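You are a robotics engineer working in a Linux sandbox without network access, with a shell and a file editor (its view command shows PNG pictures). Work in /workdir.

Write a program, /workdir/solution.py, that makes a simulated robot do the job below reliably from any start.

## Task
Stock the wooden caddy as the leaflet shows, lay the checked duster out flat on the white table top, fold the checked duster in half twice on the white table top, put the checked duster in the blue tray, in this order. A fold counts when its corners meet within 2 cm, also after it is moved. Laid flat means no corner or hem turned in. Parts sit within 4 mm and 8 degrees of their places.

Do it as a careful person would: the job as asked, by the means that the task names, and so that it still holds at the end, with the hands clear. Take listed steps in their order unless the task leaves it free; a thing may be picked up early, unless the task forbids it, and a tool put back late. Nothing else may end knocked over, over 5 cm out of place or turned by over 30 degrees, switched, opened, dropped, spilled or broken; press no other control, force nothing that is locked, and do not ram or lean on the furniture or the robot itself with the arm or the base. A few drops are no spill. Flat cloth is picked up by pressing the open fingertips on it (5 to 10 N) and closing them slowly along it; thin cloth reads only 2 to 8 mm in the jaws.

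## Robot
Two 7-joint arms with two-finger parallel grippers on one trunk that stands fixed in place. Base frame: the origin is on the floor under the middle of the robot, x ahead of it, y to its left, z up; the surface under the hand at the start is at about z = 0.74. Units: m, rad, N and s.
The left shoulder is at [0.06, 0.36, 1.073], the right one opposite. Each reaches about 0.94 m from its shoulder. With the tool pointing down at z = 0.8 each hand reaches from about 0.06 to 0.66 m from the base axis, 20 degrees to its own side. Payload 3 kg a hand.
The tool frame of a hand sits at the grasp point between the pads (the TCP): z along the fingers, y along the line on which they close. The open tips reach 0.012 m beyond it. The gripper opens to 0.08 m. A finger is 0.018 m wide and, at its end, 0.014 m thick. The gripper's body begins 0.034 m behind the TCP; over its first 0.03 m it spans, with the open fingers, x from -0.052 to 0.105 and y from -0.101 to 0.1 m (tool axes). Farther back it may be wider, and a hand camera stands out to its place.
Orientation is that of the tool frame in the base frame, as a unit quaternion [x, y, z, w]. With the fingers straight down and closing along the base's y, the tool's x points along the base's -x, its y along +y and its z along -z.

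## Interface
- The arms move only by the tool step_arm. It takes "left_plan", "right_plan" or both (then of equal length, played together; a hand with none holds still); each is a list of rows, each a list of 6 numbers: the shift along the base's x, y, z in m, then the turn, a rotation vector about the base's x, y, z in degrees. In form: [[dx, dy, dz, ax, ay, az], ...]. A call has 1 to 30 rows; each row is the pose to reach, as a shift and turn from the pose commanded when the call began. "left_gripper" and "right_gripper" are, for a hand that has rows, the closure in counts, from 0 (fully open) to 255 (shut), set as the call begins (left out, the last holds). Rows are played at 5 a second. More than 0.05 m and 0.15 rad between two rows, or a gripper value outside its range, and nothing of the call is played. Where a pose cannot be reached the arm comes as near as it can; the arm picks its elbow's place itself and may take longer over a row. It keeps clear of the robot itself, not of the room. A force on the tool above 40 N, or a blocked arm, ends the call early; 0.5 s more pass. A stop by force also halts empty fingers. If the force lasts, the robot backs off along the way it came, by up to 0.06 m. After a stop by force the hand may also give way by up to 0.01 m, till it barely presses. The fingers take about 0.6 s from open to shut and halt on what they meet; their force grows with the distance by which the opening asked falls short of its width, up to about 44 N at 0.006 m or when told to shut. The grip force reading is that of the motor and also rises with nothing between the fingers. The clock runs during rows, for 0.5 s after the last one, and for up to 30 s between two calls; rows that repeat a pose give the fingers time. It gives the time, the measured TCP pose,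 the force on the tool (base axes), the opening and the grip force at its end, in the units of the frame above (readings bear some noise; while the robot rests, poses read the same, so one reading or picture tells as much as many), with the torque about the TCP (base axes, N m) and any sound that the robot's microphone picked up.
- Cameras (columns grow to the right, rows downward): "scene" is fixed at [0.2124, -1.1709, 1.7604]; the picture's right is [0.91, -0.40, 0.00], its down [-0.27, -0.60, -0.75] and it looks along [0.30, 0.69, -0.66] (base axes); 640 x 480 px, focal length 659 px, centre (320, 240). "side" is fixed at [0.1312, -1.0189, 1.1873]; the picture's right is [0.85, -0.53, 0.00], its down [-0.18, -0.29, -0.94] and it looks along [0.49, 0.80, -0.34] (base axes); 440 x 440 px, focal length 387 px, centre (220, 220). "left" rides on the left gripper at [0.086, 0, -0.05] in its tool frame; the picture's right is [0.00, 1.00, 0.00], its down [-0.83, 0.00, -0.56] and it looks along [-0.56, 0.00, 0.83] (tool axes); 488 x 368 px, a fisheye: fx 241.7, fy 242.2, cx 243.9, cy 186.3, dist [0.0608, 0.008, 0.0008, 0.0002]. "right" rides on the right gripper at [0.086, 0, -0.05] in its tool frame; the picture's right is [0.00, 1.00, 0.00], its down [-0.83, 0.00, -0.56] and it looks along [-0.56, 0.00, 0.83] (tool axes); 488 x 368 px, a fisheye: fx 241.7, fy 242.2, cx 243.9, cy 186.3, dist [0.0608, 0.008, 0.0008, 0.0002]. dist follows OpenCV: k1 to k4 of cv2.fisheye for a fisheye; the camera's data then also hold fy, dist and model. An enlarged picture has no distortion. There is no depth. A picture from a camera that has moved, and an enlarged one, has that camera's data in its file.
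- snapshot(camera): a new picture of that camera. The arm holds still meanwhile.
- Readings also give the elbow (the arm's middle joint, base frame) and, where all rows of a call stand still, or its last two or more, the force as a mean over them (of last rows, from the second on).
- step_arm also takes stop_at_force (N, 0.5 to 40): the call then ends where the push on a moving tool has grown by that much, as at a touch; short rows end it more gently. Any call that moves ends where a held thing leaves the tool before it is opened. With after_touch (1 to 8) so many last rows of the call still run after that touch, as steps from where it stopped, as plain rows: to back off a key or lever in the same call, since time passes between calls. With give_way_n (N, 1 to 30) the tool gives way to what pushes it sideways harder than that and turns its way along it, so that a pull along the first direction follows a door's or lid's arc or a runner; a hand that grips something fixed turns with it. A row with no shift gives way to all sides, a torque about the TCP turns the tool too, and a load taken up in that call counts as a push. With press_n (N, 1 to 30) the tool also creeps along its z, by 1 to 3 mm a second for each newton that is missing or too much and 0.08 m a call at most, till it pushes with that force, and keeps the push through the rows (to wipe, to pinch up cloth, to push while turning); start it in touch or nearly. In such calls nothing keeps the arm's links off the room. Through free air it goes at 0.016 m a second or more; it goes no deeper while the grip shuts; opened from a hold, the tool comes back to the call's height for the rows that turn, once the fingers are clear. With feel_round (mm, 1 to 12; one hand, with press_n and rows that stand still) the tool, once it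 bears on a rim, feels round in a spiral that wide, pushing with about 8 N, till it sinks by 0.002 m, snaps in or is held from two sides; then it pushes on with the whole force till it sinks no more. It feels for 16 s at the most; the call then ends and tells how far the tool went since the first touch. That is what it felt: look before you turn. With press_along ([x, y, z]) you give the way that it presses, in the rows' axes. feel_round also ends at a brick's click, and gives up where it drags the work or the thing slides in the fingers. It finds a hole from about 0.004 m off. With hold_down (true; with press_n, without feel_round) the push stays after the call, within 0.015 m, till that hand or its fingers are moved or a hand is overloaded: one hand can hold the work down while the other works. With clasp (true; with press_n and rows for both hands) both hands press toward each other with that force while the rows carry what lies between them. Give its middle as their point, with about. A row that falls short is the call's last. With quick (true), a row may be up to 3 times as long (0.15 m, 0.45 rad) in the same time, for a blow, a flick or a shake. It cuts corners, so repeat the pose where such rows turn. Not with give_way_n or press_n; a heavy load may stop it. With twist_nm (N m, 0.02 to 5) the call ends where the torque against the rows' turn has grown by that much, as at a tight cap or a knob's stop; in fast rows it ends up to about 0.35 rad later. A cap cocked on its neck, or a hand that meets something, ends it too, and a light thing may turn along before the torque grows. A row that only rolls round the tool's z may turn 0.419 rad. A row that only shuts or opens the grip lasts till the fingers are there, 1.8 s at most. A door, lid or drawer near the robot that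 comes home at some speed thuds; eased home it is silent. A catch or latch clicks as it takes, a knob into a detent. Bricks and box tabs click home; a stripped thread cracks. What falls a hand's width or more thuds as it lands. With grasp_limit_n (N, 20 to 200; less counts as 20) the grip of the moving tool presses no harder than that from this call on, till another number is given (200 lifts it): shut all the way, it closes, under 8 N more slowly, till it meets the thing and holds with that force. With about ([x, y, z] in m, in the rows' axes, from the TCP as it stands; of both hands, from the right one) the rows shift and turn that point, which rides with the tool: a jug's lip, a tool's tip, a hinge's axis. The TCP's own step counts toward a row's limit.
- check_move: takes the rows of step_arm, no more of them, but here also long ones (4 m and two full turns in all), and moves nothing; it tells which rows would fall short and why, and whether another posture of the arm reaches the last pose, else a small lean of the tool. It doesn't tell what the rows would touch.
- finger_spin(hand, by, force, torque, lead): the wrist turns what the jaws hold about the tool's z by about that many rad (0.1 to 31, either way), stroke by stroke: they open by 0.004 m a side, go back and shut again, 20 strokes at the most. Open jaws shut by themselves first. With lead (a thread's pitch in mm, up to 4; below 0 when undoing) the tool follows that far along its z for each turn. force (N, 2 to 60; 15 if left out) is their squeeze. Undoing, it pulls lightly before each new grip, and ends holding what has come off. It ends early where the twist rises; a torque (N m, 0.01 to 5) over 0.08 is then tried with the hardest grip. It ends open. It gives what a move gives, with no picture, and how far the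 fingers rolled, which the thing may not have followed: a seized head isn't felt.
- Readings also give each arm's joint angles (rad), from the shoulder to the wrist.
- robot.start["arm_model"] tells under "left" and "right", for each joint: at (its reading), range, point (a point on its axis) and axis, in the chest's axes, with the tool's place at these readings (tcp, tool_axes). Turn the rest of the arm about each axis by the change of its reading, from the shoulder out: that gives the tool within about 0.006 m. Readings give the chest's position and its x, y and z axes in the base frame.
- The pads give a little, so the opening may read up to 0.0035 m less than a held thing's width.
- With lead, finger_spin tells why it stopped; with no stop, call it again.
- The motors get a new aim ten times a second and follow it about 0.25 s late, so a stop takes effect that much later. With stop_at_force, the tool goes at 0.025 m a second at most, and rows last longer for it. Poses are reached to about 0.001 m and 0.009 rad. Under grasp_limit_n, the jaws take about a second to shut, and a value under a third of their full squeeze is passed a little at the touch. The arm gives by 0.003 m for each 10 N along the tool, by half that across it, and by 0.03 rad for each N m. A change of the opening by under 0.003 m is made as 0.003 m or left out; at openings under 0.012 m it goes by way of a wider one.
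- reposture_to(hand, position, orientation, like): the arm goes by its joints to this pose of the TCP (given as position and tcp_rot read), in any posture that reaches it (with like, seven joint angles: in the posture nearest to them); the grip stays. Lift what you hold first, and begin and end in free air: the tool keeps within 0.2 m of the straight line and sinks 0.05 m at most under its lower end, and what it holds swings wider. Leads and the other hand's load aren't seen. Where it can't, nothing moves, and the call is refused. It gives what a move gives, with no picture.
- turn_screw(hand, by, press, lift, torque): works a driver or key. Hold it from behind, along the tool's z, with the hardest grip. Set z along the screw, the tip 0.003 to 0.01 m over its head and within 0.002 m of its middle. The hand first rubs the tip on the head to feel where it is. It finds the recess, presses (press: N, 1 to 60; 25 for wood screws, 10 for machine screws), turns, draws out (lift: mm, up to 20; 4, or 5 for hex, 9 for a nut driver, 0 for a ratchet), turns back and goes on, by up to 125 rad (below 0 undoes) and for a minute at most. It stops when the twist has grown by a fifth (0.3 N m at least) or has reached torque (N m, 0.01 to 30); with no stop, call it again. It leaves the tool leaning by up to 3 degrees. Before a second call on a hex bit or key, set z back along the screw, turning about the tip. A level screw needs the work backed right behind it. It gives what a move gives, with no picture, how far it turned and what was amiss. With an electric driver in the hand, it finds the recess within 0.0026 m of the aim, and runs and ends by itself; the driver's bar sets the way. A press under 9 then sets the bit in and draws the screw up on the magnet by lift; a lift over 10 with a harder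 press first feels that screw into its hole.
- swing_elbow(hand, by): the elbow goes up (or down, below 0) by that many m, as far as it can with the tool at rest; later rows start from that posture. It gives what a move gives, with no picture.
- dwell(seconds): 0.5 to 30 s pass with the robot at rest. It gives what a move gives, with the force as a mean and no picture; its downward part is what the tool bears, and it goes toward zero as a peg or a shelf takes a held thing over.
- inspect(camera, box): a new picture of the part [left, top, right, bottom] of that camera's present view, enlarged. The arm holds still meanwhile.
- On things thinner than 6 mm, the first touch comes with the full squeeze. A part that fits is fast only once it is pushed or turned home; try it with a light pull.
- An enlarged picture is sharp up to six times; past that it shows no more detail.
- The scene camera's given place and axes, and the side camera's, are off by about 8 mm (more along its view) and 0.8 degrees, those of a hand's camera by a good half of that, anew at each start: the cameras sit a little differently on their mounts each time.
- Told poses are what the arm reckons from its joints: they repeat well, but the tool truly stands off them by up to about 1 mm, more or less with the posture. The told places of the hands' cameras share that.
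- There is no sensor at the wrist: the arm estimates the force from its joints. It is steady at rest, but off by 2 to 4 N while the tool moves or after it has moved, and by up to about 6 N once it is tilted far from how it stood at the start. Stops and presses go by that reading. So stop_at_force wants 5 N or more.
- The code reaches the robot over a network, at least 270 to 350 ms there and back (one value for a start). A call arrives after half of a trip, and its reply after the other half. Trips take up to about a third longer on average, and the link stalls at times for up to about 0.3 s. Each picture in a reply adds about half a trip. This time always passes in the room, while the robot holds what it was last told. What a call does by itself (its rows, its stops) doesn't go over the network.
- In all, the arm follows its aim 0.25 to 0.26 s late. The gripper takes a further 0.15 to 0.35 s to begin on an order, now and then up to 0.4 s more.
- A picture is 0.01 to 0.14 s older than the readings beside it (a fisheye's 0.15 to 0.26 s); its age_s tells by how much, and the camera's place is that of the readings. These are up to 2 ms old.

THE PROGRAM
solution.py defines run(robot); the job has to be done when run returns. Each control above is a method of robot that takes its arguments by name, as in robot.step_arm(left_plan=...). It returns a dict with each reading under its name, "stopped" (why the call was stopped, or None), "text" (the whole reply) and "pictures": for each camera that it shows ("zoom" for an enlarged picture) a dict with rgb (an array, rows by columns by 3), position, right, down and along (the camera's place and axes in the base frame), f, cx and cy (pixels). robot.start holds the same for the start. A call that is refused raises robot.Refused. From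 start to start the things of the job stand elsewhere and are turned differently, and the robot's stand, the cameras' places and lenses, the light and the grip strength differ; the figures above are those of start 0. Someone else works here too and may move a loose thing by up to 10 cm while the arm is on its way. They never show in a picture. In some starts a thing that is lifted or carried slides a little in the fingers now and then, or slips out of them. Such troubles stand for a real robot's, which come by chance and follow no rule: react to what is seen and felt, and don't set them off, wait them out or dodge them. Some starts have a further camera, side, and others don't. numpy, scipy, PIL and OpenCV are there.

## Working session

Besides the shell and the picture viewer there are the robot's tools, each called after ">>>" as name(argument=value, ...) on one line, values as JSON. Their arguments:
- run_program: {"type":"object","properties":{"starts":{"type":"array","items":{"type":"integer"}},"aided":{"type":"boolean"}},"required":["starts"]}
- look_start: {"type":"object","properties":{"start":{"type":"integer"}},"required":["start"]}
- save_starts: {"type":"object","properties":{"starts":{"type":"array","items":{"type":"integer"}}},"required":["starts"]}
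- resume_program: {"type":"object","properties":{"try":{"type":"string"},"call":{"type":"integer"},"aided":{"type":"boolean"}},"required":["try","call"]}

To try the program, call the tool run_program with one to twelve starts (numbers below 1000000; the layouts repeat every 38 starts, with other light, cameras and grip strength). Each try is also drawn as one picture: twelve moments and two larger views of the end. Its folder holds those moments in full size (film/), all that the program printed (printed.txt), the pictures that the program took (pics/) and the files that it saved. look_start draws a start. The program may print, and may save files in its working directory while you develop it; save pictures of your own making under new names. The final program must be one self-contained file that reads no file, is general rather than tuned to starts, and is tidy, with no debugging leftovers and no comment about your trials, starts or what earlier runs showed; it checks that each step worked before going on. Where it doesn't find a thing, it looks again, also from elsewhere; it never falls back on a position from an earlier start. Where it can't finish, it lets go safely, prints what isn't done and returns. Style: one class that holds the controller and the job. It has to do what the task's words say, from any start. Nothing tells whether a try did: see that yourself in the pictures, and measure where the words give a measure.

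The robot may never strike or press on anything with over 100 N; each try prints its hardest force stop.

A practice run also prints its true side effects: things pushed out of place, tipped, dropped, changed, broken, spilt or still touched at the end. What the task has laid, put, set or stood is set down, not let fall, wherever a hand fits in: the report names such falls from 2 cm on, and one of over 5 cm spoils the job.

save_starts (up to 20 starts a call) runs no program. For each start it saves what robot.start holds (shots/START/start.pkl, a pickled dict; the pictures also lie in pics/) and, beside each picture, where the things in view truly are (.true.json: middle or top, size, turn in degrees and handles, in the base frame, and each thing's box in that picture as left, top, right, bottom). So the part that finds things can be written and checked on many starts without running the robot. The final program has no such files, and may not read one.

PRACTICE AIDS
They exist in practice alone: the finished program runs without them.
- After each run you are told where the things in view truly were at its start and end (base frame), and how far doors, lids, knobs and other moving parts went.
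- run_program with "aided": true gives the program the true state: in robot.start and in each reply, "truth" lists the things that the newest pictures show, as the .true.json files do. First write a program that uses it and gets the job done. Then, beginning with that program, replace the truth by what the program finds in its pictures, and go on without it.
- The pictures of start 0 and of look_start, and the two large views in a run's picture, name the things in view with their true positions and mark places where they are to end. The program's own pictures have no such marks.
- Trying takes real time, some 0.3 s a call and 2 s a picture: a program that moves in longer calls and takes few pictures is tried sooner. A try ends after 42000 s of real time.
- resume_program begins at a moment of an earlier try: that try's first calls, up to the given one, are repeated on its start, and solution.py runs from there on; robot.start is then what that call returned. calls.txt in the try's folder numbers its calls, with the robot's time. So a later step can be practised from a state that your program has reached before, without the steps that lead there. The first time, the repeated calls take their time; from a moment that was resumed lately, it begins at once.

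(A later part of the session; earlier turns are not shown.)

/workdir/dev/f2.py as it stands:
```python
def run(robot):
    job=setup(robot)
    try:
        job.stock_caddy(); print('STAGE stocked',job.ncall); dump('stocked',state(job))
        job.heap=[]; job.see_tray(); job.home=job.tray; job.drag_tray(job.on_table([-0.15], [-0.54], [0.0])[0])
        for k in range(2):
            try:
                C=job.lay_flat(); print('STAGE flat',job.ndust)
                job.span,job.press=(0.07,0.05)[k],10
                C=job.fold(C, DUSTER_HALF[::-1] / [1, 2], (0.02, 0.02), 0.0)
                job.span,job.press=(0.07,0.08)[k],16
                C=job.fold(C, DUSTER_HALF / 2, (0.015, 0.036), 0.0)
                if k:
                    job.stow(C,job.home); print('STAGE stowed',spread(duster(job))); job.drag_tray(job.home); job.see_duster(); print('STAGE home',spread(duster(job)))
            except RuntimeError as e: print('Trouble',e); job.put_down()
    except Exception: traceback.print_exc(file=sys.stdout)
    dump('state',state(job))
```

```bash
cd /workdir && grep -v '^#' runs/120_start286/log.txt | cut -c1-170 | sed -n 20,120p; cat src/f_stock.py
```

```text
  sits [-0.8014 -0.6775] 0.5875 1.0
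  plan left white plan_seating 14.323944878270593 0.04399999999999999
Trouble with the white spool: stopped in row 5 (left hand): the held thing left the tool; the commanded pose is now the measured one
  TRUTH [([0.348, 0.597, 0.762], 0)]
  stray spot [0.3533 0.5868 0.768 ] 0.9999999999999993
  stray spot [0.7533 0.6068 0.768 ] 0.42047224530508104
  STRAY TRUTH [([0.348, 0.597, 0.762], 0)]
  stray [0.3476 0.5972 0.7612] [ 0.0077  0.0421 -0.9991] [0.7686 0.7671 0.7667 0.7642]
  plan left white plan_seating 21.772396214971284 0.044
Trouble with the white spool: stopped in row 4 (left hand): the held thing left the tool; the commanded pose is now the measured one
  TRUTH [([0.348, 0.596, 0.762], 0)]
  stray spot [0.3533 0.5868 0.768 ] 0.9995613545738522
  STRAY TRUTH [([0.348, 0.596, 0.762], 0)]
  stray [0.3476 0.5949 0.7623] [-0.0208  0.0091 -0.9997] [0.7655 0.7648 0.7635 0.7624]
  plan left white plan_seating 21.772396214971284 0.044
  MOVED white sleeving spool [0.348, 0.596, 0.762] [0.158, 0.302, 0.076] -94.0 7.0 tilt 87
Trouble with the white spool: stopped in row 5 (left hand): the held thing left the tool; the commanded pose is now the measured one
  MOVED white sleeving spool [0.158, 0.302, 0.076] [0.319, -0.065, 0.04] 7.0 -9.0 tilt 32
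  TRUTH [([0.319, -0.065, 0.04], 32)]
  MOVED white sleeving spool [0.319, -0.065, 0.04] [0.365, -0.111, 0.021] -9.0 20.0 tilt 90
  stray spot [0.3493 0.0028 0.768 ] 0.40622929157170096
  stray spot [0.3213 0.4868 0.768 ] 0.27084311608883893
  STRAY TRUTH [([0.365, -0.111, 0.021], 90)]
  stray [0.3214 0.015  0.7474] [0.9902 0.0383 0.1341] [0.2663 0.2655 0.2652 0.2638]
  STRAY TRUTH [([0.365, -0.111, 0.021], 90)]
  stray [0.315  0.4817 0.7591] [ 0.7115  0.469  -0.5233] [0.1376 0.1371 0.1367 0.1363]
  stray spot [0.6933 0.5348 0.768 ] 0.2584482877416384
  STRAY TRUTH [([0.365, -0.111, 0.021], 90)]
  stray [0.7434 0.5352 0.7646] [-0.7652 -0.0177 -0.6435] [0.511  0.5023 0.4987 0.4982]
  plan left white plan_laying 89.99999999999999 0.05748877045456057
Trouble with the white spool: the fingers met something on the way down
  TRUTH [([0.365, -0.111, 0.021], 90)]
  stray spot [0.6813 0.3868 0.768 ] 0.2618164163996318
  stray spot [0.6533 0.4588 0.768 ] 0.25516134310939476
  STRAY TRUTH [([0.365, -0.111, 0.021], 90)]
  stray [0.7244 0.4059 0.7882] [-0.8199 -0.0372 -0.5713] [0.2865 0.2735 0.2717 0.2558]
  STRAY TRUTH [([0.365, -0.111, 0.021], 90)]
  stray [0.6439 0.4258 0.7423] [-0.5408 -0.0134  0.841 ] [0.4131 0.4127 0.4055 0.375 ]
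  stray spot [0.7533 0.5988 0.768 ] 0.26593306642907855
  STRAY TRUTH [([0.365, -0.111, 0.021], 90)]
  stray [0.7777 0.5956 0.7872] [ 0.1976 -0.9012 -0.3856] [0.418  0.4179 0.4168 0.413 ]
  stray spot [ 0.3613 -0.2532  0.768 ] 0.4516548047912101
  stray spot [0.3493 0.0028 0.768 ] 0.4392961419688223
  STRAY TRUTH [([0.365, -0.111, 0.021], 90)]
  stray [ 0.3999 -0.2746  0.7443] [-0.2221  0.5943 -0.773 ] [0.2482 0.2445 0.2389 0.2235]
  STRAY TRUTH [([0.365, -0.111, 0.021], 90)]
  stray [0.3211 0.0187 0.7468] [0.9884 0.0597 0.1398] [0.2722 0.2721 0.2699 0.2669]
STAGE stock FAILED the white spool: it was not found
    # ------------------------------------------------------------ stocking the caddy

    def plan_handling(self, hand, held, parts, spins, without=None, gaps=(0.0,), squeeze=0.0):
        """Plan the way straight down from carrying height to where a part rests as one of parts.

        held is the part's pose in the tool frame, spins are the turns about its axis to choose from.
        Where the hand does not fit, the way may end short by one of gaps, or pass low things closer by squeeze.
        Ways that were blocked cost more.
        """
        choices = []
        for part in parts:
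            lift = max(CARRY_Z - hull_of(part, 0.0)[:, 2].min(), 0.05)
            for spin, short in grid(spins, gaps):
                low = pose_of(part) @ upright((0, 0, 0), spin) @ np.linalg.inv(held)
                if low[2, 2] < -0.5:
                    blocked = sum((np.abs(low - pose) < [0.3, 0.3, 0.3, 0.03]).all() for pose in self.blocked)
                    choices.append((150 * short + 3 * abs(low[2, 1]) + 3 * blocked,
                                    [shifted(low, up) for up in (lift, short + 0.03, short)]))
        obstacles = np.array([block(self.table, TABLE_HALF, TABLE_Z - 0.001), *self.obstacles(without)])
        obstacles[(TABLE_Z < obstacles[:, 6]) & (obstacles[:, 6] < CARRY_Z), 5:] -= squeeze
        return self.plan({hand: choices}, span_of(part.shape, held) + JAW_PLAY, 0.002, obstacles) if choices else None

    def plan_seating(self, hand, held, step):
        """Plan the way of a held part down into its seat."""
        gaps = (0.0, 0.006, 0.011, 0.015) if step.shape is ROLL else (0.0, 0.005)
        return self.plan_handling(hand, held, [step._replace(spot=to_base(self.caddy, step.spot))], SPINS, gaps=gaps)

    def plan_standing(self, hand, held, step):
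        """Plan the way of a held part down to stand on a free spot."""
        return self.plan_handling(hand, held, [step._replace(spot=self.free_spot())], SPINS, gaps=(0.0, 0.017))

    def plan_laying(self, hand, held, step):
        """Plan the way of a held part down to lie on a free spot, end on to the table's edge."""
        middle = self.free_spot() + [0, 0, step.shape.radius]
        parts = [step._replace(spot=middle - axis * step.shape.height / 2, axis=axis)
                 for axis in circle([0, 0, 0], 1, 24) if axis[:2] @ heading(self.table[2]) < -0.9]
        return self.plan_handling(hand, held, parts, (0.0, np.pi))

    def free_spot(self):
        """A spot of the table with room about it, in easy reach of both hands."""
        spots = self.on_table(np.arange(-0.26, 0.1, 0.02), np.arange(-0.5, 0.6, 0.02), [0.0])[:, :2]
        inland = 0.7 * (TABLE_HALF - np.abs(to_local(self.table, spots))).min(1)
        room = np.min([inland, *(side_gap(obstacle, spots) for obstacle in self.obstacles())], 0)
        strain = sum(np.maximum(np.abs(length(spots - self.arms[hand]["points"][0, :2]) - 0.55) - 0.1, 0) for hand in HANDS)
        return at_height(spots[np.argmax(np.minimum(room, 0.15) - 0.3 * strain)], TABLE_Z)

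    def plan_pick(self, part, step, ends):
        """Plan to take a part so that it can be put down for a step by the first of the planners ends that can.

        Gives the plan, the part's pose in the tool frame and that planner, or None.
        """
        versions = [part, flipped(part)] if part.shape.bore and not stands(part) else [part]
        for squeeze, end in itertools.product((0.0, 0.003, 0.006), ends):
            best, least = None, np.inf
            for (cost, grip), hand in itertools.product(grips_of(part) + makeshift_grips(part.shape) * (end == self.plan_laying), HANDS):
                cost, held = cost + length(part.spot[:2] - self.arms[hand]["points"][0, :2]), np.linalg.inv(grip)
                pick = cost < least and self.plan_handling(hand, held, versions, SPINS, without=part, squeeze=squeeze)
                put = pick and end(hand, held, step)
                if put and cost + pick[hand]["cost"] + put[hand]["cost"] < least:
                    best, least = (pick, held, end), cost + pick[hand]["cost"] + put[hand]["cost"]
            if best:
                return best
        return None

    def plan_turn(self, wanted, step):
        """Plan to seat a part, or to set it down for a better grip or, if it is hemmed in, to set a neighbour aside.

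        Gives the part to be taken and its step with what plan_pick gives, or None.
        """
        for part in sorted(self.loose, key=lambda other: length(other.spot - wanted.spot)):
            own = step if part[:2] == step[:2] else Part(*part[:3])
            ends = [self.plan_seating] * (own is step and stands(part)) + [self.plan_standing] + [self.plan_laying] * (not stands(part))
            found = length(part.spot - wanted.spot) < 0.14 and self.plan_pick(part, own, ends)
            if found:
                return part, own, *found
        return None

    def locate(self, step, mishap):
        """A loose part of the sort that a step needs. After a mishap it is sought about that spot first."""
        known = [part for part in self.loose if part[:2] == step[:2]]
        if known and mishap is None:
            return min(known, key=lambda part: (stands(part), length(part.spot - self.free_spot())))
        for offset in (None, 0.0, 0.06, -0.06) if mishap is not None else (0.0, 0.06, -0.06):
            if offset is None:
                views = [view for view in [self.look_at(mishap, 0.3, slant=0.2)] if view is not None]
                for view in views:
                    self.follow_caddy(view)
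            else:
                views = self.survey(offset)
                self.take_stock(views)
                self.loose = [part for part in self.loose if part[:2] != step[:2]]
            for spot in self.stray_spots(views, step.colour) if views else ():
                part = self.examine(step, spot, 0.5 if offset else 0.65)
                if part is not None:
                    self.loose = [other for other in self.loose if length(middle_of(other) - middle_of(part)) > 0.03]
                    self.loose.append(part)
                    self.find_parts(views)
                    return part
        raise RuntimeError("it was not found")

    def holds(self, hand, shape):
        """Whether the jaws stand as wide as a part."""
        return min(2 * shape.radius, self.spans[hand]) - 0.0095 < self.opening(hand) < self.spans[hand] + 0.0035

    def pick_part(self, part, plan, held, sure=False):
        """Take up a part as planned. Gives its pose in the tool frame, or None if it seems to have been moved."""
        (hand, way), = plan.items()
        self.take_up(plan)
        if not sure:
            self.find_parts([self.look(hand)])
        shifts = [now.spot - part.spot for now in self.loose if now[:2] == part[:2]]
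        if not shifts or length(shifts).min() > 0.005:
            return None
        top, near, low = (shifted(pose, level=min(shifts, key=length)) for pose in way["path"])
        self.spans[hand] = span_of(part.shape, held)
        self.move({hand: [top, near]}, opening=self.spans[hand] + JAW_PLAY)
        self.loose = [other for other in self.loose if length(middle_of(other) - middle_of(part)) > 0.012]
        if self.move({hand: [low]}, step=0.005, stop_at_force=8) and self.aim[hand][2, 3] > low[2, 3] + 0.004:
            self.blocked.append(low)
            raise RuntimeError("the fingers met something on the way down")
        self.set_jaws([hand], 0.0, grasp_limit_n=30)
        if not self.holds(hand, part.shape):
            self.release(hand)
            raise RuntimeError("the fingers did not close on it")
        held = np.linalg.inv(self.pose(hand)) @ low @ held
        held[1, 3] = -held[1, 2] * part.shape.height / 2
        shell = [circle([0, 0, up], part.shape.radius - 0.007, 8) for up in (0.007, part.shape.height - 0.007)]
        self.load[hand] = np.insert(transform(held, np.vstack(shell)), 3, 0.009, 1)
        self.move({hand: [near, top]}, step=0.025)
        return held

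    def follow_caddy(self, view):
        """The caddy's exact pose in a view that shows it, also if it has been moved; else None."""
        pose = self.fit_caddy(view)
        if pose is None:
            nearby = self.caddy + grid(*[np.arange(-0.12, 0.13, 0.015)] * 2, np.arange(-0.75, 0.8, 0.15))
            pose = self.fit_caddy(view) if self.find_caddy([view], nearby) else None
        return pose

    def held_pose(self, view, shape, held):
        """The pose of a held part in the tool frame, as the camera of that hand sees it; it may have slid."""
        whole, expected = dict(view, image=view["whole"]), view["tool"] @ held
        steady, share = self.fit_part(whole, shape, expected, (0.002, 0.002, 0, 0, 0, 0))
        slid, slid_share = self.fit_part(whole, shape, expected, (0.004, 0.002, 0.004, 0, 0.1, 0), (14, 10, 6, 4, 2))
        print("  held", (np.linalg.inv(expected) @ steady)[:2, 3] * 1000, round(share, 2), (np.linalg.inv(expected) @ slid)[:3, 3] * 1000, np.degrees(slid[:2, 2]), round(slid_share, 2))  # dev
        return np.linalg.inv(view["tool"]) @ (slid if slid_share > max(share + 0.25, 0.55) else steady)

    def insert(self, hand, held, seat, mouth, short):
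        """Lower a held part through the mouth of its seat, feeling for it if need be. Tells whether it went in."""
        for _ in range(3):
            miss = at_height(seat, mouth + 0.004) - (self.pose(hand) @ held)[:3, 3]
            if length(miss[:2]) < 0.001 and abs(miss[2]) < 0.003:
                break
            self.move({hand: [shifted(self.aim[hand], up, miss) for up in (0.0, miss[2])]}, 0.025, settle=1)
        for again in (False, True):
            if again and (self.pose(hand) @ held)[2, 3] > mouth - 0.003:
                self.move({hand: [self.aim[hand]]}, settle=2, press_n=8, feel_round=4, press_along=[0, 0, -1])
            sink = (self.pose(hand) @ held)[2, 3] - seat[2] - short
            self.move({hand: [shifted(self.aim[hand], -sink)]}, 0.005, stop_at_force=7 + 7 * again)
            print("  left", ((self.pose(hand) @ held)[:3, 3] - seat) * 1000, short)  # dev
            if (self.pose(hand) @ held)[2, 3] < seat[2] + short + 0.005:
                return True
        return False

    def carry(self, hand, shape, plan):
        """Carry a held part to the start of a plan."""
        if plan is None:
            raise RuntimeError("the hand cannot put it there")
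        self.take_up(plan)
        if not self.holds(hand, shape):
            raise RuntimeError("it slipped from the fingers")

    def seat_part(self, hand, held, step):
        """Set a held part in its seat, let go, and see that it sits there."""
        for attempt in range(4):
            plan, planned = self.plan_seating(hand, held, step), to_base(self.caddy, step.spot)
            self.carry(hand, step.shape, plan)
            view, before = self.look(hand), held
            self.note_held(view, held, step)  # dev
            caddy, held = self.follow_caddy(view), self.held_pose(view, step.shape, held)
            if caddy is None and attempt % 2 == 0:
                self.take_stock(self.survey())
                continue
            caddy = upright([*self.caddy[:2], 0.0], self.caddy[2]) if caddy is None else caddy
            if length(transform(caddy, step.spot) - planned) < 0.008 and length(turn_between(before, held)) < 0.07:
                top, _, low = plan[hand]["path"]
                short = max((low @ before)[2, 3] - step.spot[2], 0.0)
                if self.insert(hand, held, transform(caddy, step.spot), step.shape.mouth, short):
                    break
                self.move({hand: [shifted(self.aim[hand], top[2, 3] - self.aim[hand][2, 3])]}, 0.02)
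        else:
            raise RuntimeError("it would not go into its seat")
        self.release(hand)
        if not self.sits(self.look(hand), step):
            raise RuntimeError("it does not sit in its place")

    def sits(self, view, step):
        """Whether a view shows the top of a step's part just where it belongs."""
        self.fit_caddy(view)
        shape, seat = step.shape, upright(to_base(self.caddy, step.spot))
        strokes = np.vstack([rim([0, 0, shape.height], radius) for radius in (shape.radius, shape.bore) if radius])
        pose, share = fit_edges(view, strokes, seat, (0.002, 0.002, 0, 0, 0, 0))
        face = transform(pose, circle([0, 0, shape.height], shape.radius - 0.004))
        filled = np.nan_to_num(sample(view, face, tint(view["whole"], step.colour))).mean()
        print("  sits", (pose - seat)[:2, 3] * 1000, share, filled)  # dev
        return (share > 0.28 or shape is ROLL) and filled > 0.25 and length((pose - seat)[:2, 3]) < 0.0035

    def set_down(self, hand, held, step, planner):
        """Set a held part down on the table, where the planner finds room. One that lies may roll, so it has to be sought."""
        plan = planner(hand, held, step)
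        self.carry(hand, step.shape, plan)
        _, near, low = plan[hand]["path"]
        self.move({hand: [near, shifted(low, 0.012)]}, 0.025)
        self.move({hand: [shifted(low, -0.002)]}, 0.004, stop_at_force=6)
        self.release(hand)
        if planner == self.plan_standing:
            self.loose.append(step._replace(spot=at_height((low @ held)[:2, 3], TABLE_Z)))

    def empty_hand(self, hand, held, step, pick):
        """After a mishap, set a part that is still held on a free spot or else back where it was picked, and open the hand."""
        for planner in (self.plan_standing, self.plan_laying, lambda *_: pick):
            if len(self.load[hand]) and self.holds(hand, step.shape):
                with suppress(RuntimeError):
                    self.rise(hand)
                    self.set_down(hand, held, step, planner)
        if len(self.load[hand]) and self.holds(hand, step.shape):
            self.lower_nearby(hand)
        self.release(hand)
        self.set_jaws([hand], FULL_OPEN)

    def lower_nearby(self, hand):
        """Lower a part, just as it is held, onto the nearest spot with room that the hand gets to in a straight line."""
        spots, here = self.on_table(np.arange(-0.22, 0.23, 0.04), np.arange(-0.54, 0.55, 0.04), [0.0])[:, :2], self.aim[hand]
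        for spot in spots[np.argsort(length(spots - here[:2, 3]) - 10 * np.minimum(self.free_room(spots), 0.13))][:60]:
            over, down = (shifted(here, up, spot - here[:2, 3]) for up in (0.0, PINCH_Z - here[2, 3]))
            if self.can_follow(hand, [over, down]):
                self.move({hand: [over]}, exact=False)
                self.move({hand: [down]}, 0.005, exact=False, stop_at_force=6)
                return

    def release(self, hand):
        """Let go of a part and rise clear of it."""
        self.set_jaws([hand], self.spans[hand] + JAW_PLAY)
        self.load[hand] = NO_LOAD
        self.rise(hand)

    def rise(self, hand):
        """Take a hand straight up till it is over all the things on the table."""
        if self.aim[hand][2, 3] < CARRY_Z + 0.03:
            self.move({hand: [shifted(self.aim[hand], CARRY_Z + 0.04 - self.aim[hand][2, 3])]}, 0.03)

    def shift_caddy(self, part):
        """Draw the caddy by its post away from a part that it hems in, but not so far that it is out of place."""
        shifts = circle([0, 0, 0], CADDY_LEEWAY, 24)[:, :2] - self.caddy_shift
        boards = to_base(self.caddy, along_sides(rectangle(BOARD_HALF))) + np.vstack([shifts, [0, 0]])[:, None]
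        others = [thing for thing in self.obstacles() if not within(self.caddy, BOARD_HALF, thing[:2])]
        gaps = length(boards - middle_of(part)[:2]).min(1)
        gains = (gaps - gaps[-1]) * (gap(others, at_height(boards, TABLE_Z + 0.002)).min(1) > 0.002)
        if gaps[-1] > 0.13 or gains.max() < 0.01:
            raise RuntimeError("no hand can get at it")
        post, shift = to_base(self.caddy, POST_XY), shifts[gains.argmax()]
        plan = self.cheapest(self.plan_pinches({hand: np.array([[*post, yaw, POST_Z - 0.005], [*post + shift, yaw, POST_Z + 0.025]])}, 0.046, pressed=())
                             for hand in HANDS for yaw in np.arange(0, np.pi, 0.4))
        if self.take_hold(plan, 0.046):
            self.nudge(dict.fromkeys(plan, shift), 0.005, stop_at_force=20)
            self.caddy, self.caddy_shift = self.caddy + [*shift, 0.0], self.caddy_shift + shift
        self.let_go(plan, 0.046)
        self.follow_caddy(self.look(*plan))

    def stock_part(self, step, mishap=None):
        """Bring a part into its seat: make room and regrip it where need be, and seek it about the spot of a mishap."""
        doubted = np.zeros(3)
        for _ in range(16):
            part = self.locate(step, mishap)
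            if part.axis[2] > 0.99 and length(part.spot - to_base(self.caddy, step.spot)) < 0.004:
                self.loose = [other for other in self.loose if other is not part]
                break
            turn, mishap = self.plan_turn(part, step), None
            if turn is None:
                print("Trouble hemmed")  # dev
                self.shift_caddy(part)
                continue
            part, sort, plan, held, end = turn
            (hand,) = plan
            print("  plan", hand, part.colour, end.__name__, np.degrees(np.arccos(-held[2, 2])), span_of(part.shape, held))  # dev
            try:
                held = self.pick_part(part, plan, held, sure=length(part.spot - doubted) < 0.005)
                if held is None:
                    doubted = part.spot
                    self.loose = [other for other in self.loose if length(other.spot - part.spot) > 0.003]
                elif part.shape is POT and stands(part) and self.opening(hand) < 2 * POT.rims[0][0] + 0.0005:
                    self.turn_over(hand, part)
                elif end == self.plan_seating:
                    self.seat_part(hand, held, step)
                    break
                else:
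                    self.set_down(hand, held, sort, end)
            except RuntimeError as trouble:
                print(f"Trouble with the {part.colour} {part.shape.name}: {trouble}")
                self.note_trouble(part)  # dev
                self.empty_hand(hand, held, sort, plan)
            mishap = self.aim[hand][:3, 3] if self.missing(*step[:2]) > 0 else None
        else:
            raise RuntimeError("it kept going astray")
        self.seated.append(step)

    def reseat_pots(self):
        """See that the work on the duster has tilted no pot in its hole, and seat any such pot anew."""
        view = self.look_at(self.caddy[:2], 0.24, slant=0.2)
        if view is None or self.follow_caddy(view) is None:
            print("Trouble caddy unseen")  # dev
            return
        for step in [step for step in STOCK if step.shape is POT and not self.sits(view, step)]:
            print("Trouble pot tilted")  # dev
            self.seated = [other for other in self.seated if other is not step]
            self.heap = [block([*self.duster, self.table[2]], DUSTER_HALF[[0, 0]], TABLE_Z + 0.005)]
            with suppress(RuntimeError):
                self.stock_part(step, to_base(self.caddy, step.spot))
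            self.heap = []

    def turn_over(self, hand, part):
        """Put back a pot whose slim end has shown that it stands on its lid, so that it can be turned."""
        self.move({hand: [shifted(self.aim[hand], TABLE_Z + POT.grip + 0.012 - self.aim[hand][2, 3])]}, 0.025)
        self.move({hand: [shifted(self.aim[hand], -0.014)]}, 0.004, stop_at_force=6)
        self.release(hand)
        self.loose.append(flipped(part))
```

```bash
cd /workdir && grep -n 'plan left white' runs/120_start286/log.txt | head -3; awk '/plan left white/{c++} c>=1 && c<=3' runs/120_start286/log.txt | cut -c1-150 | grep -v 'snap\|insp' | head -60; grep -n "def grips_of" -A28 src/b_geometry.py; grep -n "def span_of" -A10 src/b_geometry.py; cat src/a_head.py
```

```text
123:  plan left white plan_seating 14.323944878270593 0.04399999999999999
157:  plan left white plan_seating 21.772396214971284 0.044
189:  plan left white plan_seating 21.772396214971284 0.044
  plan left white plan_seating 14.323944878270593 0.04399999999999999
#103 181.1/193 repo  l n0 p[0.3535, 0.5877, 1.0334] f[2.0, -0.1, 0.6] w0.0546 dq 0.01 
#104 183.1/194 repo  l n0 p[0.353, 0.588, 0.8725] f[0.4, 0.7, -0.1] w0.0546 dq 0.03 
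#106 185.3/196 step  l n3 p[0.353, 0.5875, 0.8039] f[0.9, 0.2, 0.8] w0.0546  
#107 187.5/198 step  l n7 p[0.3531, 0.5872, 0.7733] f[-1.6, -0.7, -0.5] w0.0546  stop_at_force 
#108 189.7/199 step  l n1 p[0.3531, 0.5873, 0.7733] f[-1.8, -0.4, -0.5] w0.0439  
#109 191.4/201 step  l n5 p[0.3531, 0.5875, 0.8631] f[0.0, 0.4, -0.4] w0.0269  stopped in row 5 (left hand): the held thing left the tool; the command
Trouble with the white spool: stopped in row 5 (left hand): the held thing left the tool; the commanded pose is now the measured one
  TRUTH [([0.348, 0.597, 0.762], 0)]
#111 193.6/203 step  l n1 p[0.3532, 0.5874, 0.8633] f[0.9, 0.1, 0.2] w0.0548  
#112 194.6/204 step  l n1 p[0.3529, 0.5879, 0.8801] f[0.8, 0.2, -0.3] w0.0548  
#113 196.1/205 step  l n1 p[0.3532, 0.5879, 0.8804] f[1.4, 0.1, 0.3] w0.0798  
#114 199.6/207 repo  l n0 p[0.3754, 0.4574, 1.04] f[0.4, 0.0, 1.2] w0.0798 dq 0.01 
#115 201.7/208 repo  r n0 p[0.5388, -0.4161, 1.0383] f[1.6, 0.6, 1.4] w0.08 dq 0.03 
#117 205.0/211 repo  r n0 p[0.5193, -0.0883, 1.0379] f[0.7, 1.3, -1.6] w0.08 dq 0.01 
#119 209.2/215 repo  r n0 p[0.3328, -0.5461, 1.0397] f[1.7, 2.5, 2.3] w0.08 dq 0.02 
#120 212.1/217 repo  l n0 p[0.5029, 0.1822, 1.0373] f[1.1, -1.1, 1.1] w0.0798 dq 0.03 
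#122 215.3/220 repo  l n0 p[0.4888, 0.4402, 1.0375] f[0.1, 0.1, -0.2] w0.0798 dq 0.01 
  stray spot [0.3533 0.5868 0.768 ] 0.9999999999999993
  stray spot [0.7533 0.6068 0.768 ] 0.42047224530508104
#124 224.4/232 repo  l n0 p[0.3457, 0.5361, 0.9137] f[0.7, 0.4, -0.6] w0.0798 dq 0.01 
#127 227.8/235 repo  l n0 p[0.3824, 0.5104, 0.923] f[0.3, -0.6, 0.0] w0.0798 dq 0.02 
  STRAY TRUTH [([0.348, 0.597, 0.762], 0)]
  stray [0.3476 0.5972 0.7612] [ 0.0077  0.0421 -0.9991] [0.7686 0.7671 0.7667 0.7642]
  plan left white plan_seating 21.772396214971284 0.044
#130 238.2/248 repo  l n0 p[0.348, 0.5971, 0.8731] f[0.7, 0.3, -0.1] w0.0798 dq 0.01 
#132 241.5/251 step  l n3 p[0.3475, 0.597, 0.8031] f[0.9, -0.2, -0.2] w0.0548  
#133 243.7/252 step  l n7 p[0.348, 0.5966, 0.7731] f[0.0, 0.5, -0.4] w0.0548  stop_at_force 
#134 246.1/254 step  l n1 p[0.3478, 0.5966, 0.7731] f[-0.4, 0.1, -0.9] w0.0437  
#135 247.7/255 step  l n5 p[0.3483, 0.5968, 0.846] f[0.7, -1.6, -1.0] w0.0321  stopped in row 4 (left hand): the held thing left the tool; the command
Trouble with the white spool: stopped in row 4 (left hand): the held thing left the tool; the commanded pose is now the measured one
  TRUTH [([0.348, 0.596, 0.762], 0)]
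#137 249.8/257 step  l n1 p[0.3478, 0.5968, 0.8459] f[0.2, -0.8, -0.1] w0.0544  
#138 251.0/258 step  l n2 p[0.3478, 0.5969, 0.8798] f[-0.4, 1.5, -1.6] w0.0544  
#139 252.3/259 step  l n1 p[0.3478, 0.5968, 0.8798] f[-0.2, 1.9, -1.3] w0.08  
#140 255.7/261 repo  l n0 p[0.3752, 0.4576, 1.0403] f[0.5, -0.5, -0.9] w0.08 dq 0.01 
#141 258.5/263 repo  r n0 p[0.5368, -0.4183, 1.0381] f[1.7, 0.4, 0.8] w0.08 dq 0.03 
#143 261.9/266 repo  r n0 p[0.519, -0.0894, 1.0377] f[1.0, 2.6, 1.3] w0.08 dq 0.01 
#145 266.0/269 repo  r n0 p[0.3326, -0.5463, 1.0404] f[0.4, 2.3, 0.6] w0.08 dq 0.01 
#146 268.9/271 repo  l n0 p[0.5028, 0.1826, 1.0376] f[0.2, -0.3, 0.2] w0.08 dq 0.02 
#148 272.1/273 repo  l n0 p[0.4885, 0.4405, 1.0382] f[1.1, -0.9, 0.5] w0.08 dq 0.02 
  stray spot [0.3533 0.5868 0.768 ] 0.9995613545738522
#150 280.4/284 repo  l n0 p[0.346, 0.5356, 0.9139] f[-0.2, -0.9, 0.2] w0.08 dq 0.01 
#153 284.5/289 repo  l n0 p[0.3819, 0.5112, 0.9231] f[1.0, -1.0, -0.8] w0.08 dq 0.02 
  STRAY TRUTH [([0.348, 0.596, 0.762], 0)]
  stray [0.3476 0.5949 0.7623] [-0.0208  0.0091 -0.9997] [0.7655 0.7648 0.7635 0.7624]
  plan left white plan_seating 21.772396214971284 0.044
#156 294.2/301 repo  l n0 p[0.3473, 0.5959, 0.8734] f[1.3, 0.7, -0.5] w0.08 dq 0.02 
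#158 297.5/304 step  l n3 p[0.3472, 0.5966, 0.8028] f[-0.1, -0.8, -1.2] w0.0546  
#159 299.7/305 step  l n7 p[0.3476, 0.5964, 0.7734] f[0.7, -1.5, 0.4] w0.0546  stop_at_force 
#160 301.9/307 step  l n1 p[0.3475, 0.5963, 0.773] f[0.1, -1.0, 0.2] w0.043  
  MOVED white sleeving spool [0.348, 0.596, 0.762] [0.158, 0.302, 0.076] -94.0 7.0 tilt 87
#161 304.2/309 step  l n5 p[0.3472, 0.5967, 0.873] f[1.6, 0.1, -0.8] w0.0244  stopped in row 5 (left hand): the held thing left the tool; the commande
Trouble with the white spool: stopped in row 5 (left hand): the held thing left the tool; the commanded pose is now the measured one
  MOVED white sleeving spool [0.158, 0.302, 0.076] [0.319, -0.065, 0.04] 7.0 -9.0 tilt 32
  TRUTH [([0.319, -0.065, 0.04], 32)]
  MOVED white sleeving spool [0.319, -0.065, 0.04] [0.365, -0.111, 0.021] -9.0 20.0 tilt 90
#163 306.4/311 step  l n1 p[0.3474, 0.5967, 0.8729] f[1.6, 0.4, -0.5] w0.0552  
#164 307.9/312 step  l n1 p[0.3474, 0.5967, 0.8729] f[1.5, 0.4, -0.6] w0.08  
#165 311.5/315 repo  l n0 p[0.3751, 0.4576, 1.0403] f[-0.8, -0.9, -0.6] w0.08 dq 0.00 
460:def grips_of(part):
461-    """Tool poses, in a part's own frame, that hold it by its side, each with its cost."""
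462-    shape, grips = part.shape, []
463-    if stands(part):
464-        for lean in (0.0, 0.25, -0.25, 0.38, 0.5, -0.5, 0.62, -0.62, 0.75):
465-            grips.append((2 * abs(lean), tool_pose([0, 0, shape.grip], 0.0, (lean, 0.0))))
466-        for lean in np.outer([0.32, 0.44, 0.56, 0.69, 0.8, 0.87], [1, -1]).ravel():
467-            grips.append((2 + 2 * abs(lean), tool_pose([-0.006 * lean, 0, shape.grip + 0.002], 0.0, (lean, 0.0))))
468-        return grips
469-    for lean in np.outer([0.0, 0.3, 0.6, 0.7, 0.8, 1.57, 2.35, 2.45, 2.55], [1, -1]).ravel()[1:]:
470-        along = shape.height / 2 + 0.6 * np.cos(lean) * (shape.grip - shape.height / 2)
471-        grips.append((abs(abs(lean) - np.arccos(np.clip(part.axis[2], -1, 1))), tool_pose([0, 0, along], 0.0, (lean, 0.0))))
472-    return grips
473-
474-
475-def makeshift_grips(shape):
476-    """Grips, as grips_of gives them, that will do to move a lying part: slanted, askew or by its ends."""
477-    above = tool_pose([-0.006, 0, shape.height / 2], 0.0, (np.pi / 2, 0.0))
478-    return [(3 + 3 * abs(np.sin(2 * skew)) + abs(lean),
479-             above @ rigid(Rotation.from_euler("ZY", [skew, lean]).as_matrix(), (0, 0, 0)))
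480-            for skew, lean in grid(np.radians(np.arange(0, 360, 22.5)), [0.0, 0.3, 0.55, -0.45])]
481-
482-
483-def hull_of(part, margin=0.003):
484-    """Points that span a part (or each of many)."""
485-    points = np.vstack([circle([0, 0, up + np.sign(up - 0.01) * margin], radius + margin, 24)
486-                        for radius, up in part.shape.rims])
487-    pose = pose_of(part)
488-    return points @ np.swapaxes(pose[..., :3, :3], -1, -2) + pose[..., None, :3, 3]
455:def span_of(shape, held):
456-    """How wide a part with this pose in the tool frame is between the jaws."""
457-    return shape.height * abs(held[1, 2]) + 2 * shape.radius * length(held[1, :2])
458-
459-
460-def grips_of(part):
461-    """Tool poses, in a part's own frame, that hold it by its side, each with its cost."""
462-    shape, grips = part.shape, []
463-    if stands(part):
464-        for lean in (0.0, 0.25, -0.25, 0.38, 0.5, -0.5, 0.62, -0.62, 0.75):
465-            grips.append((2 * abs(lean), tool_pose([0, 0, shape.grip], 0.0, (lean, 0.0))))
"""Stock the caddy, lay the duster flat, fold it twice and put it in the tray.

Lengths are in metres and angles in radians, in the base frame unless said
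otherwise. A pose is a 4 x 4 matrix; a place on the table is (x, y, yaw).
"""
import itertools
from collections import namedtuple
from contextlib import suppress

import cv2
import numpy as np
from scipy import ndimage
from scipy.optimize import least_squares
from scipy.spatial.transform import Rotation

STEPS = ("stocking the caddy", "laying the duster flat", "folding it twice", "putting it in the tray",
         "drawing the tray back")

HANDS = ("left", "right")
OTHER = {"left": "right", "right": "left"}
SIDE = {"left": 1.0, "right": -1.0}
FULL_OPEN = 0.08
CAMERA_SEAT = np.array([0.086, 0.0, -0.05])
STAND_HALF = np.array([0.165, 0.51])
COLUMN_RADIUS = 0.1
NO_LOAD = np.empty((0, 4))
ELBOW_SWING = np.array([-0.8, 0.0, 1.0, 0.0, 0.0, 0.0, 0.0])

TABLE_Z = 0.74
TABLE_HALF = np.array([0.352, 0.685])
TRAY_HALF = np.array([0.145, 0.1175])
TRAY_HEIGHT = 0.035
TRAY_FLOOR = 0.004
LEAFLET_HALF_WIDTH = 0.21
LEAFLET_HEIGHT = 0.265
LEAFLET_SETBACK = 0.096
LEAFLET_DEPTH = 0.193

GLARE_GAIN = 0.69
HUES = {"red": 2, "amber": 32, "yellow": 49, "green": 141, "blue": 221}
BOARD_HALF = np.array([0.066, 0.126])
BOARD_Z = TABLE_Z + 0.018
PEG_RADIUS, PEG_Z, DISC_RADIUS = 0.005, TABLE_Z + 0.07, 0.026
HOLE_RADIUS, HOLE_Z, DOT_RADIUS, DOT_X = 0.0173, TABLE_Z + 0.006, 0.0063, -0.056
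POST_RADIUS, POST_Z, POST_XY = 0.014, TABLE_Z + 0.08, (-0.031, -0.088)
CARRY_Z = POST_Z + 0.02
JAW_PLAY = 0.011
CADDY_LEEWAY = 0.04
SPINS = np.radians(np.arange(0, 360, 10))

DUSTER_HALF = np.array([0.207, 0.157])
FOLDED_HALF, QUARTER_HALF = DUSTER_HALF[::-1] / [1, 2], DUSTER_HALF[::-1] / 2
CHECK = 0.0356
HEM_STRIPE = 0.0055
HEAP_Z = TABLE_Z + 0.07
PINCH_Z = TABLE_Z + 0.014
THINNEST, DOUBLE, FOURFOLD = 0.0012, 0.00215, 0.0034
SLIDE_SPAN, TIP_SPAN, WIDE_SPAN = 0.02, 0.042, 0.07
RETRY_SPANS = (TIP_SPAN, WIDE_SPAN, 0.052, FULL_OPEN)
INSET = 0.031
NARROWEST = 0.16
LONGEST_HANG = 0.5
DRAG = 0.06
EDGE_GAP = 0.035
PRESS_REACH, FOLD_REACH = 0.36, 0.77
HOVER = 0.08
# Where a corner of the duster, or the crease that ends there, is patted: how far in along each of its sides.
CORNER_PATS, CREASE_PATS = np.linspace((0.025, 0.025), (0.004, 0.004), 3), np.linspace((0.008, 0.145), (0.008, 0.015), 6)
OVERHANG = 0.0105
SIDESTEPS = 0.03 * np.array(sorted(range(-6, 7), key=abs))
HOOK_TILT, HOOK_INSET, HOOK_DEPTH = 0.25, 0.02, 0.016
# How far inside the table's edge and how high over it a hand goes, as its outer finger lifts a hem and, on the last
# leg, the jaws shut: on the very hem for a fold, and on enough cloth to catch all four layers for stowing it.
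FOLD_HOOK = ((0.012, 0.07), (0.014, 0.016), (0.028, 0.0065), (0.035, 0.0115), (0.035, 0.025), (0.004, 0.0215))
STOW_HOOK = ((0.008, 0.073), (0.008, 0.011), (0.025, 0.009), (0.035, 0.014), (0.035, 0.028), (0.009, 0.021))

# A round part: its radius, the radius of its bore, its height, its outer rims as (radius, height),
# how high over its foot it is gripped, and the height at which it enters its seat.
Shape = namedtuple("Shape", "name radius bore height rims grip mouth")
SPOOL = Shape("spool", 0.022, 0.0058, 0.044, ((0.022, 0.0), (0.022, 0.044)), 0.033, PEG_Z)
POT = Shape("pot", 0.018, 0.0, 0.048, ((0.016, 0.002), (0.018, 0.039), (0.018, 0.048)), 0.041, BOARD_Z)
ROLL = Shape("tape roll", 0.027, 0.017, 0.019, ((0.027, 0.0), (0.027, 0.019)), 0.02, POST_Z)

# A part: where its foot is and which way its axis points. The leaflet's steps give that in the caddy's frame.
Part = namedtuple("Part", "colour shape spot axis", defaults=[(0.0, 0.0, 1.0)])
STOCK = (Part("green", SPOOL, (0.036, -0.093, BOARD_Z)), Part("yellow", SPOOL, (0.036, -0.031, BOARD_Z)),
         Part("red", SPOOL, (0.036, 0.031, BOARD_Z)), Part("white", SPOOL, (0.036, 0.093, BOARD_Z)),
         Part("yellow", POT, (-0.028, -0.019, HOLE_Z)), Part("red", POT, (-0.028, 0.037, HOLE_Z)),
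         Part("blue", POT, (-0.028, 0.093, HOLE_Z)),
         *(Part("amber", ROLL, (*POST_XY, BOARD_Z + below * ROLL.height)) for below in range(3)))

# A way to take cloth: how much it promises, the two spots to pinch, how far it will hang, and whether nearly open.
Hold = namedtuple("Hold", "merit spots hang opened")
```

```bash
cd /workdir && cat > tools/sl.py <<'EOF'
import glob,re,collections
tot=collections.Counter(); sl=collections.Counter()
for d in sorted(glob.glob('runs/*')):
    try: n=int(d.split('/')[1].split('_')[0])
    except: continue
    if n<90: continue
    try: L=open(d+'/log.txt').read().splitlines()
    except: continue
    cur=None; out=[]
    for l in L:
        m=re.match(r'  plan (\w+) (\w+) (\w+) ([\d.]+) ([\d.]+)',l)
        if m:
            cur=(round(float(m[5])*1000), round(float(m[4])/7)*7, m[2]); tot[cur[:2]]+=1
        elif l.startswith('Trouble with the') and 'duster' not in l and ('left the tool' in l or 'slipped' in l) and cur:
            sl[cur[:2]]+=1; out.append(cur)
    if out: print(d,out)
for k in sorted(tot):
    if tot[k]>3 or sl[k]: print(k,tot[k],sl[k])
EOF
python3 tools/sl.py
```

```text
runs/109_start196 [(44, 14, 'white'), (36, 0, 'red')]
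runs/112_start267 [(44, 0, 'yellow')]
runs/112_start270 [(44, 0, 'red'), (44, 0, 'red')]
runs/112_start272 [(44, 14, 'white')]
runs/118_start267 [(36, 21, 'yellow')]
runs/118_start270 [(44, 0, 'red')]
runs/118_start279 [(44, 0, 'green')]
runs/118_start282 [(54, 14, 'amber')]
runs/120_start283 [(36, 0, 'yellow')]
runs/120_start284 [(54, 0, 'amber'), (54, 0, 'amber')]
runs/120_start286 [(44, 14, 'white'), (44, 21, 'white'), (44, 21, 'white')]
runs/120_start290 [(36, 14, 'blue')]
(36, 0) 103 2
(36, 14) 25 1
(36, 21) 5 1
(44, 0) 110 5
(44, 14) 41 3
(44, 21) 3 2
(54, 0) 83 2
(54, 14) 18 1
(54, 21) 8 0
```

```bash
cd /workdir && cat tools/f2.py; python3 tools/f2.py 112 | tail -50
```

```text
# f2.py MINRUN: fold 2, the open side, layer-ordered
import sys,re,ast,glob,pickle,numpy as np
P=lambda l:np.array(ast.literal_eval(re.search(r'\[\[.*?\]\]',l).group()))
H=lambda l,h:np.array(re.search(h+r' \[(.*?)\]',l[l.index(']]'):]).group(1).split(),float)
R=[]
for f in sorted(glob.glob('runs/*/log.txt')):
    if int(f[5:8])<int(sys.argv[1]): continue
    k=None; d={}
    for l in open(f):
        if l.startswith('  DUSTER'):
            n=int(l.split()[1])
        if l.startswith('  P start'):
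            S=P(l); k=250<S[:,0].max()<360; d={'n':n}
        if k and l.startswith('  P '): d[l.split()[1]]=l
        if k and l.startswith('  drift extras'): d['ex']=l[15:].strip()
        if k and l.startswith('  weave') and 'over' in d:
            def C(n):
                x=pickle.load(open(f[:-7]+'dust%02d.pkl'%n,'rb')); t=x['state']['table']; D=np.array(x['truth']['own_corners'])[:,:2]-t[:2]
                return np.c_[D@[np.cos(t[2]),np.sin(t[2])]+0.352,D@[-np.sin(t[2]),np.cos(t[2])]]*1000
            X=C(d['n']); o=np.lexsort((-X[:,1],X[:,0]>100)); E=C(n)[o]
            S,T,A,O=[P(d[t]) for t in('start','shut','apex','over')]; a=np.argsort(S[:2,2]); 
            e=E[a,0]-E[2:,0].mean(); h=H(d['over'],'l')
            R.append((e.mean(),'%s over %3d%4d bite%3d%3d w%s far: shut%3d apex%4d over%4d end%4d | hand-far%4d tip-hand%3d%3d z%3d%3d | end%4d%4d  ex %s'%(f[5:17].replace('start',''),*-S[a,0],*T[a,2]-21,re.findall(r'w([0-9.]+)',d['shut'])[0],(T-S)[2:,0].mean(),(A-S)[2:,0].mean(),(O-A)[2:,0].mean(),E[2:,0].mean()-O[2:,0].mean(),h[0]-O[2:,0].mean(),*O[a,0]-h[0],*O[a,2],*e,np.round(np.array(d['ex'].strip('[]').split(),float)))))
            k=None
for _,s in sorted(R): print(s)Traceback (most recent call last):
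  File "/workdir/tools/f2.py", line 23, in <module>
    R.append((e.mean(),'%s over %3d%4d bite%3d%3d w%s far: shut%3d apex%4d over%4d end%4d | hand-far%4d tip-hand%3d%3d z%3d%3d | end%4d%4d  ex %s'%(f[5:17].replace('start',''),*-S[a,0],*T[a,2]-21,re.findall(r'w([0-9.]+)',d['shut'])[0],(T-S)[2:,0].mean(),(A-S)[2:,0].mean(),(O-A)[2:,0].mean(),E[2:,0].mean()-O[2:,0].mean(),h[0]-O[2:,0].mean(),*O[a,0]-h[0],*O[a,2],*e,np.round(np.array(d['ex'].strip('[]').split(),float)))))
                                                                                                                                                                                                                                                                                                                                                                                                ~^^^^^^
KeyError: 'ex'
```

```bash
cd /workdir && cat tools/st.py; python3 tools/st.py 118 | tail -40; cat dev/f5.py dev/r0.py
```

```text
# st.py MINRUN: stow hooks, corners in layer order: overhang, z at start, z at shut, widths
import sys,re,ast,glob,pickle,numpy as np
P=lambda l:np.array(ast.literal_eval(re.search(r'\[\[.*?\]\]',l).group()))
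for f in sorted(glob.glob('runs/*/log.txt')):
    if int(f[5:8])<int(sys.argv[1]): continue
    k=None
    for l in open(f):
        if l.startswith('  P start'): S=P(l); k=S[:,0].max()<100; o=np.argsort(S[:,2])
        if l.startswith('  P shut') and k:
            X=P(l); print('\n'+f[5:17].replace('start',''),'over',-S[o,0],'z',S[o,2],'shut z',X[o,2],'x',X[o,0],re.findall(r'w([0-9.]+)',l),end=' ')
        if k and l.startswith(('Trouble','STAGE stowed')): print(l.strip()[:21],end=' ')
print()

118_252 over [ 6  9 11  7] z [1 2 5 7] shut z [ 1 27 31 33] x [ 2 18 17 17] ['3.8', '3.5'] Trouble hook missed 
118_252 over [15 12 15 12] z [1 1 4 7] shut z [40 29 46 54] x [14 17 15 15] ['3.8', '5.4'] STAGE stowed 0.019390 
118_266 over [ 8 15  7  5] z [1 2 3 9] shut z [30 44 45 47] x [16 14 13 14] ['4.1', '4.4'] STAGE stowed 0.013964 
118_267 over [14 12 14  4] z [-5 -2  3 13] shut z [17 20 52 50] x [20 19 10 16] ['4.2', '5.3'] STAGE stowed 0.017320 
118_270 over [ 4 13 -2 -3] z [2 3 5 7] shut z [35 50 39 41] x [15 13 17 17] ['4.7', '4.3'] STAGE stowed 0.019104 
118_274 over [10 13 11  9] z [ 0  1  8 10] shut z [17 31 57 58] x [19 16  9 20] ['6.0', '5.1'] STAGE stowed 0.009273 
118_275 over [ 3  8 15  8] z [1 3 4 8] shut z [28 37 46 44] x [18 16 14 16] ['3.7', '4.0'] STAGE stowed 0.013190 
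118_278 over [10 11  8  0] z [1 3 6 8] shut z [28 33 36 31] x [17 17 17 18] ['4.1', '4.1'] STAGE stowed 0.010954 
118_279 over [ 6 12 11 13] z [4 7 8 8] shut z [29 41 46 45] x [16 13 13 13] ['7.3', '4.0'] STAGE stowed 0.013928 
118_280 over [ 9 12 15 10] z [1 2 7 8] shut z [30 38 45 44] x [17 16 15 16] ['4.0', '4.0'] STAGE stowed 0.009899 
118_281 over [ 6 12  4 -3] z [2 3 5 6] shut z [30 41 36 33] x [17 14 16 18] ['4.2', '4.2'] Trouble with the dust Trouble repinch Trouble repinch 
118_281 over [11 12 15  1] z [ 1  2  2 10] shut z [29 24 54 50] x [18 19  8 14] ['3.4', '4.2'] Trouble hook missed 
118_281 over [ 9 17  2  6] z [-8 -1  1 15] shut z [25 37 27 53] x [18 13 17 17] ['3.4', '7.2'] Trouble hook missed 
118_281 over [ 5 -2 18 11] z [ 1  5  6 19] shut z [22 20 49 52] x [20 19 13 15] ['3.0', '4.2'] Trouble hook missed Trouble with the dust 
120_277 over [ 4  6 14  4] z [ 1  2  6 10] shut z [28 35 45 42] x [17 15 14 15] ['4.2', '4.2'] STAGE stowed 0.015394 
120_283 over [ 0  5 13  9] z [1 2 3 8] shut z [ 1 30 44 44] x [-2 17 14 15] ['3.2', '3.5'] Trouble hook missed 
120_283 over [ 1  5 16 15] z [ 1  2  2 10] shut z [ 1 29 44 45] x [ 1 17 13 14] ['3.2', '3.5'] Trouble hook missed 
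120_283 over [16  0  4 15] z [ 0  1  2 10] shut z [46 23 31 48] x [13 19 17 14] ['3.2', '3.8'] Trouble hook missed Trouble with the dust 
120_285 over [14 14 10  0] z [0 2 3 7] shut z [34 39 37 33] x [16 15 16 18] ['3.9', '4.1'] STAGE stowed 0.020099 
120_287 over [ 7  7 12  8] z [ 1  3  4 10] shut z [27 31 39 39] x [18 17 16 16] ['4.2', '4.2'] STAGE stowed 0.009899 
120_288 over [ 4  5 12  3] z [ 2  3  4 16] shut z [29 37 46 45] x [16 15 14 14] ['4.3', '4.2'] STAGE stowed 0.016124 
120_289 over [17 14 13  4] z [-2  1  3  5] shut z [37 43 46 46] x [15 14 14 15] ['4.0', '4.7'] STAGE stowed 0.012041 
120_290 over [ 9 12 16 12] z [1 2 5 9] shut z [30 38 45 46] x [17 16 15 15] ['4.2', '4.2'] STAGE stowed 0.009949 
120_291 over [ 2  3 13  5] z [ 2  3  4 14] shut z [ 8 32 46 46] x [-4 16 12 13] ['3.6', '3.2'] Trouble hook missed 
120_291 over [ 6  7 19 15] z [ 4  5  6 14] shut z [29 37 50 51] x [16 15 10 15] ['3.2', '4.0'] Trouble hook missed 
120_291 over [ 5  9 19 15] z [ 5  6  7 16] shut z [26 34 49 50] x [17 15 11 15] ['3.0', '3.6'] Trouble hook missed Trouble with the dust Trouble with the dust 
120_292 over [ 6  8 15  9] z [1 2 7 9] shut z [29 38 47 47] x [17 16 14 15] ['4.2', '4.2'] STAGE stowed 0.010677 
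class Enough(BaseException): pass
def run(robot):
    job=setup(robot); note=job.note_duster; job.rounds=30; job.draw=0
    def counted(*a):
        note(*a)
        if time.time()-job.t0>4200 and not job.folded or job.ndust>70: job.drag_tray=lambda g:None; raise Enough
    job.note_duster=counted
    try:
        try: job.stock_caddy(); print('STAGE stocked',job.ncall)
        except RuntimeError as e: print('STAGE stock FAILED',e); dump('stocked',state(job)); raise Enough
        dump('stocked',state(job))
        job.tidy_duster()
        for h in HANDS: job.park(h)
    except Enough: pass
    except Exception: traceback.print_exc(file=sys.stdout)
    dump('state',state(job))
def run(robot):
    job=setup(robot); job.rounds=40; job.draw=0
    try:
        job.stock_caddy(); job.tidy_duster()
        for h in HANDS: job.park(h)
    except Exception: traceback.print_exc(file=sys.stdout)
```

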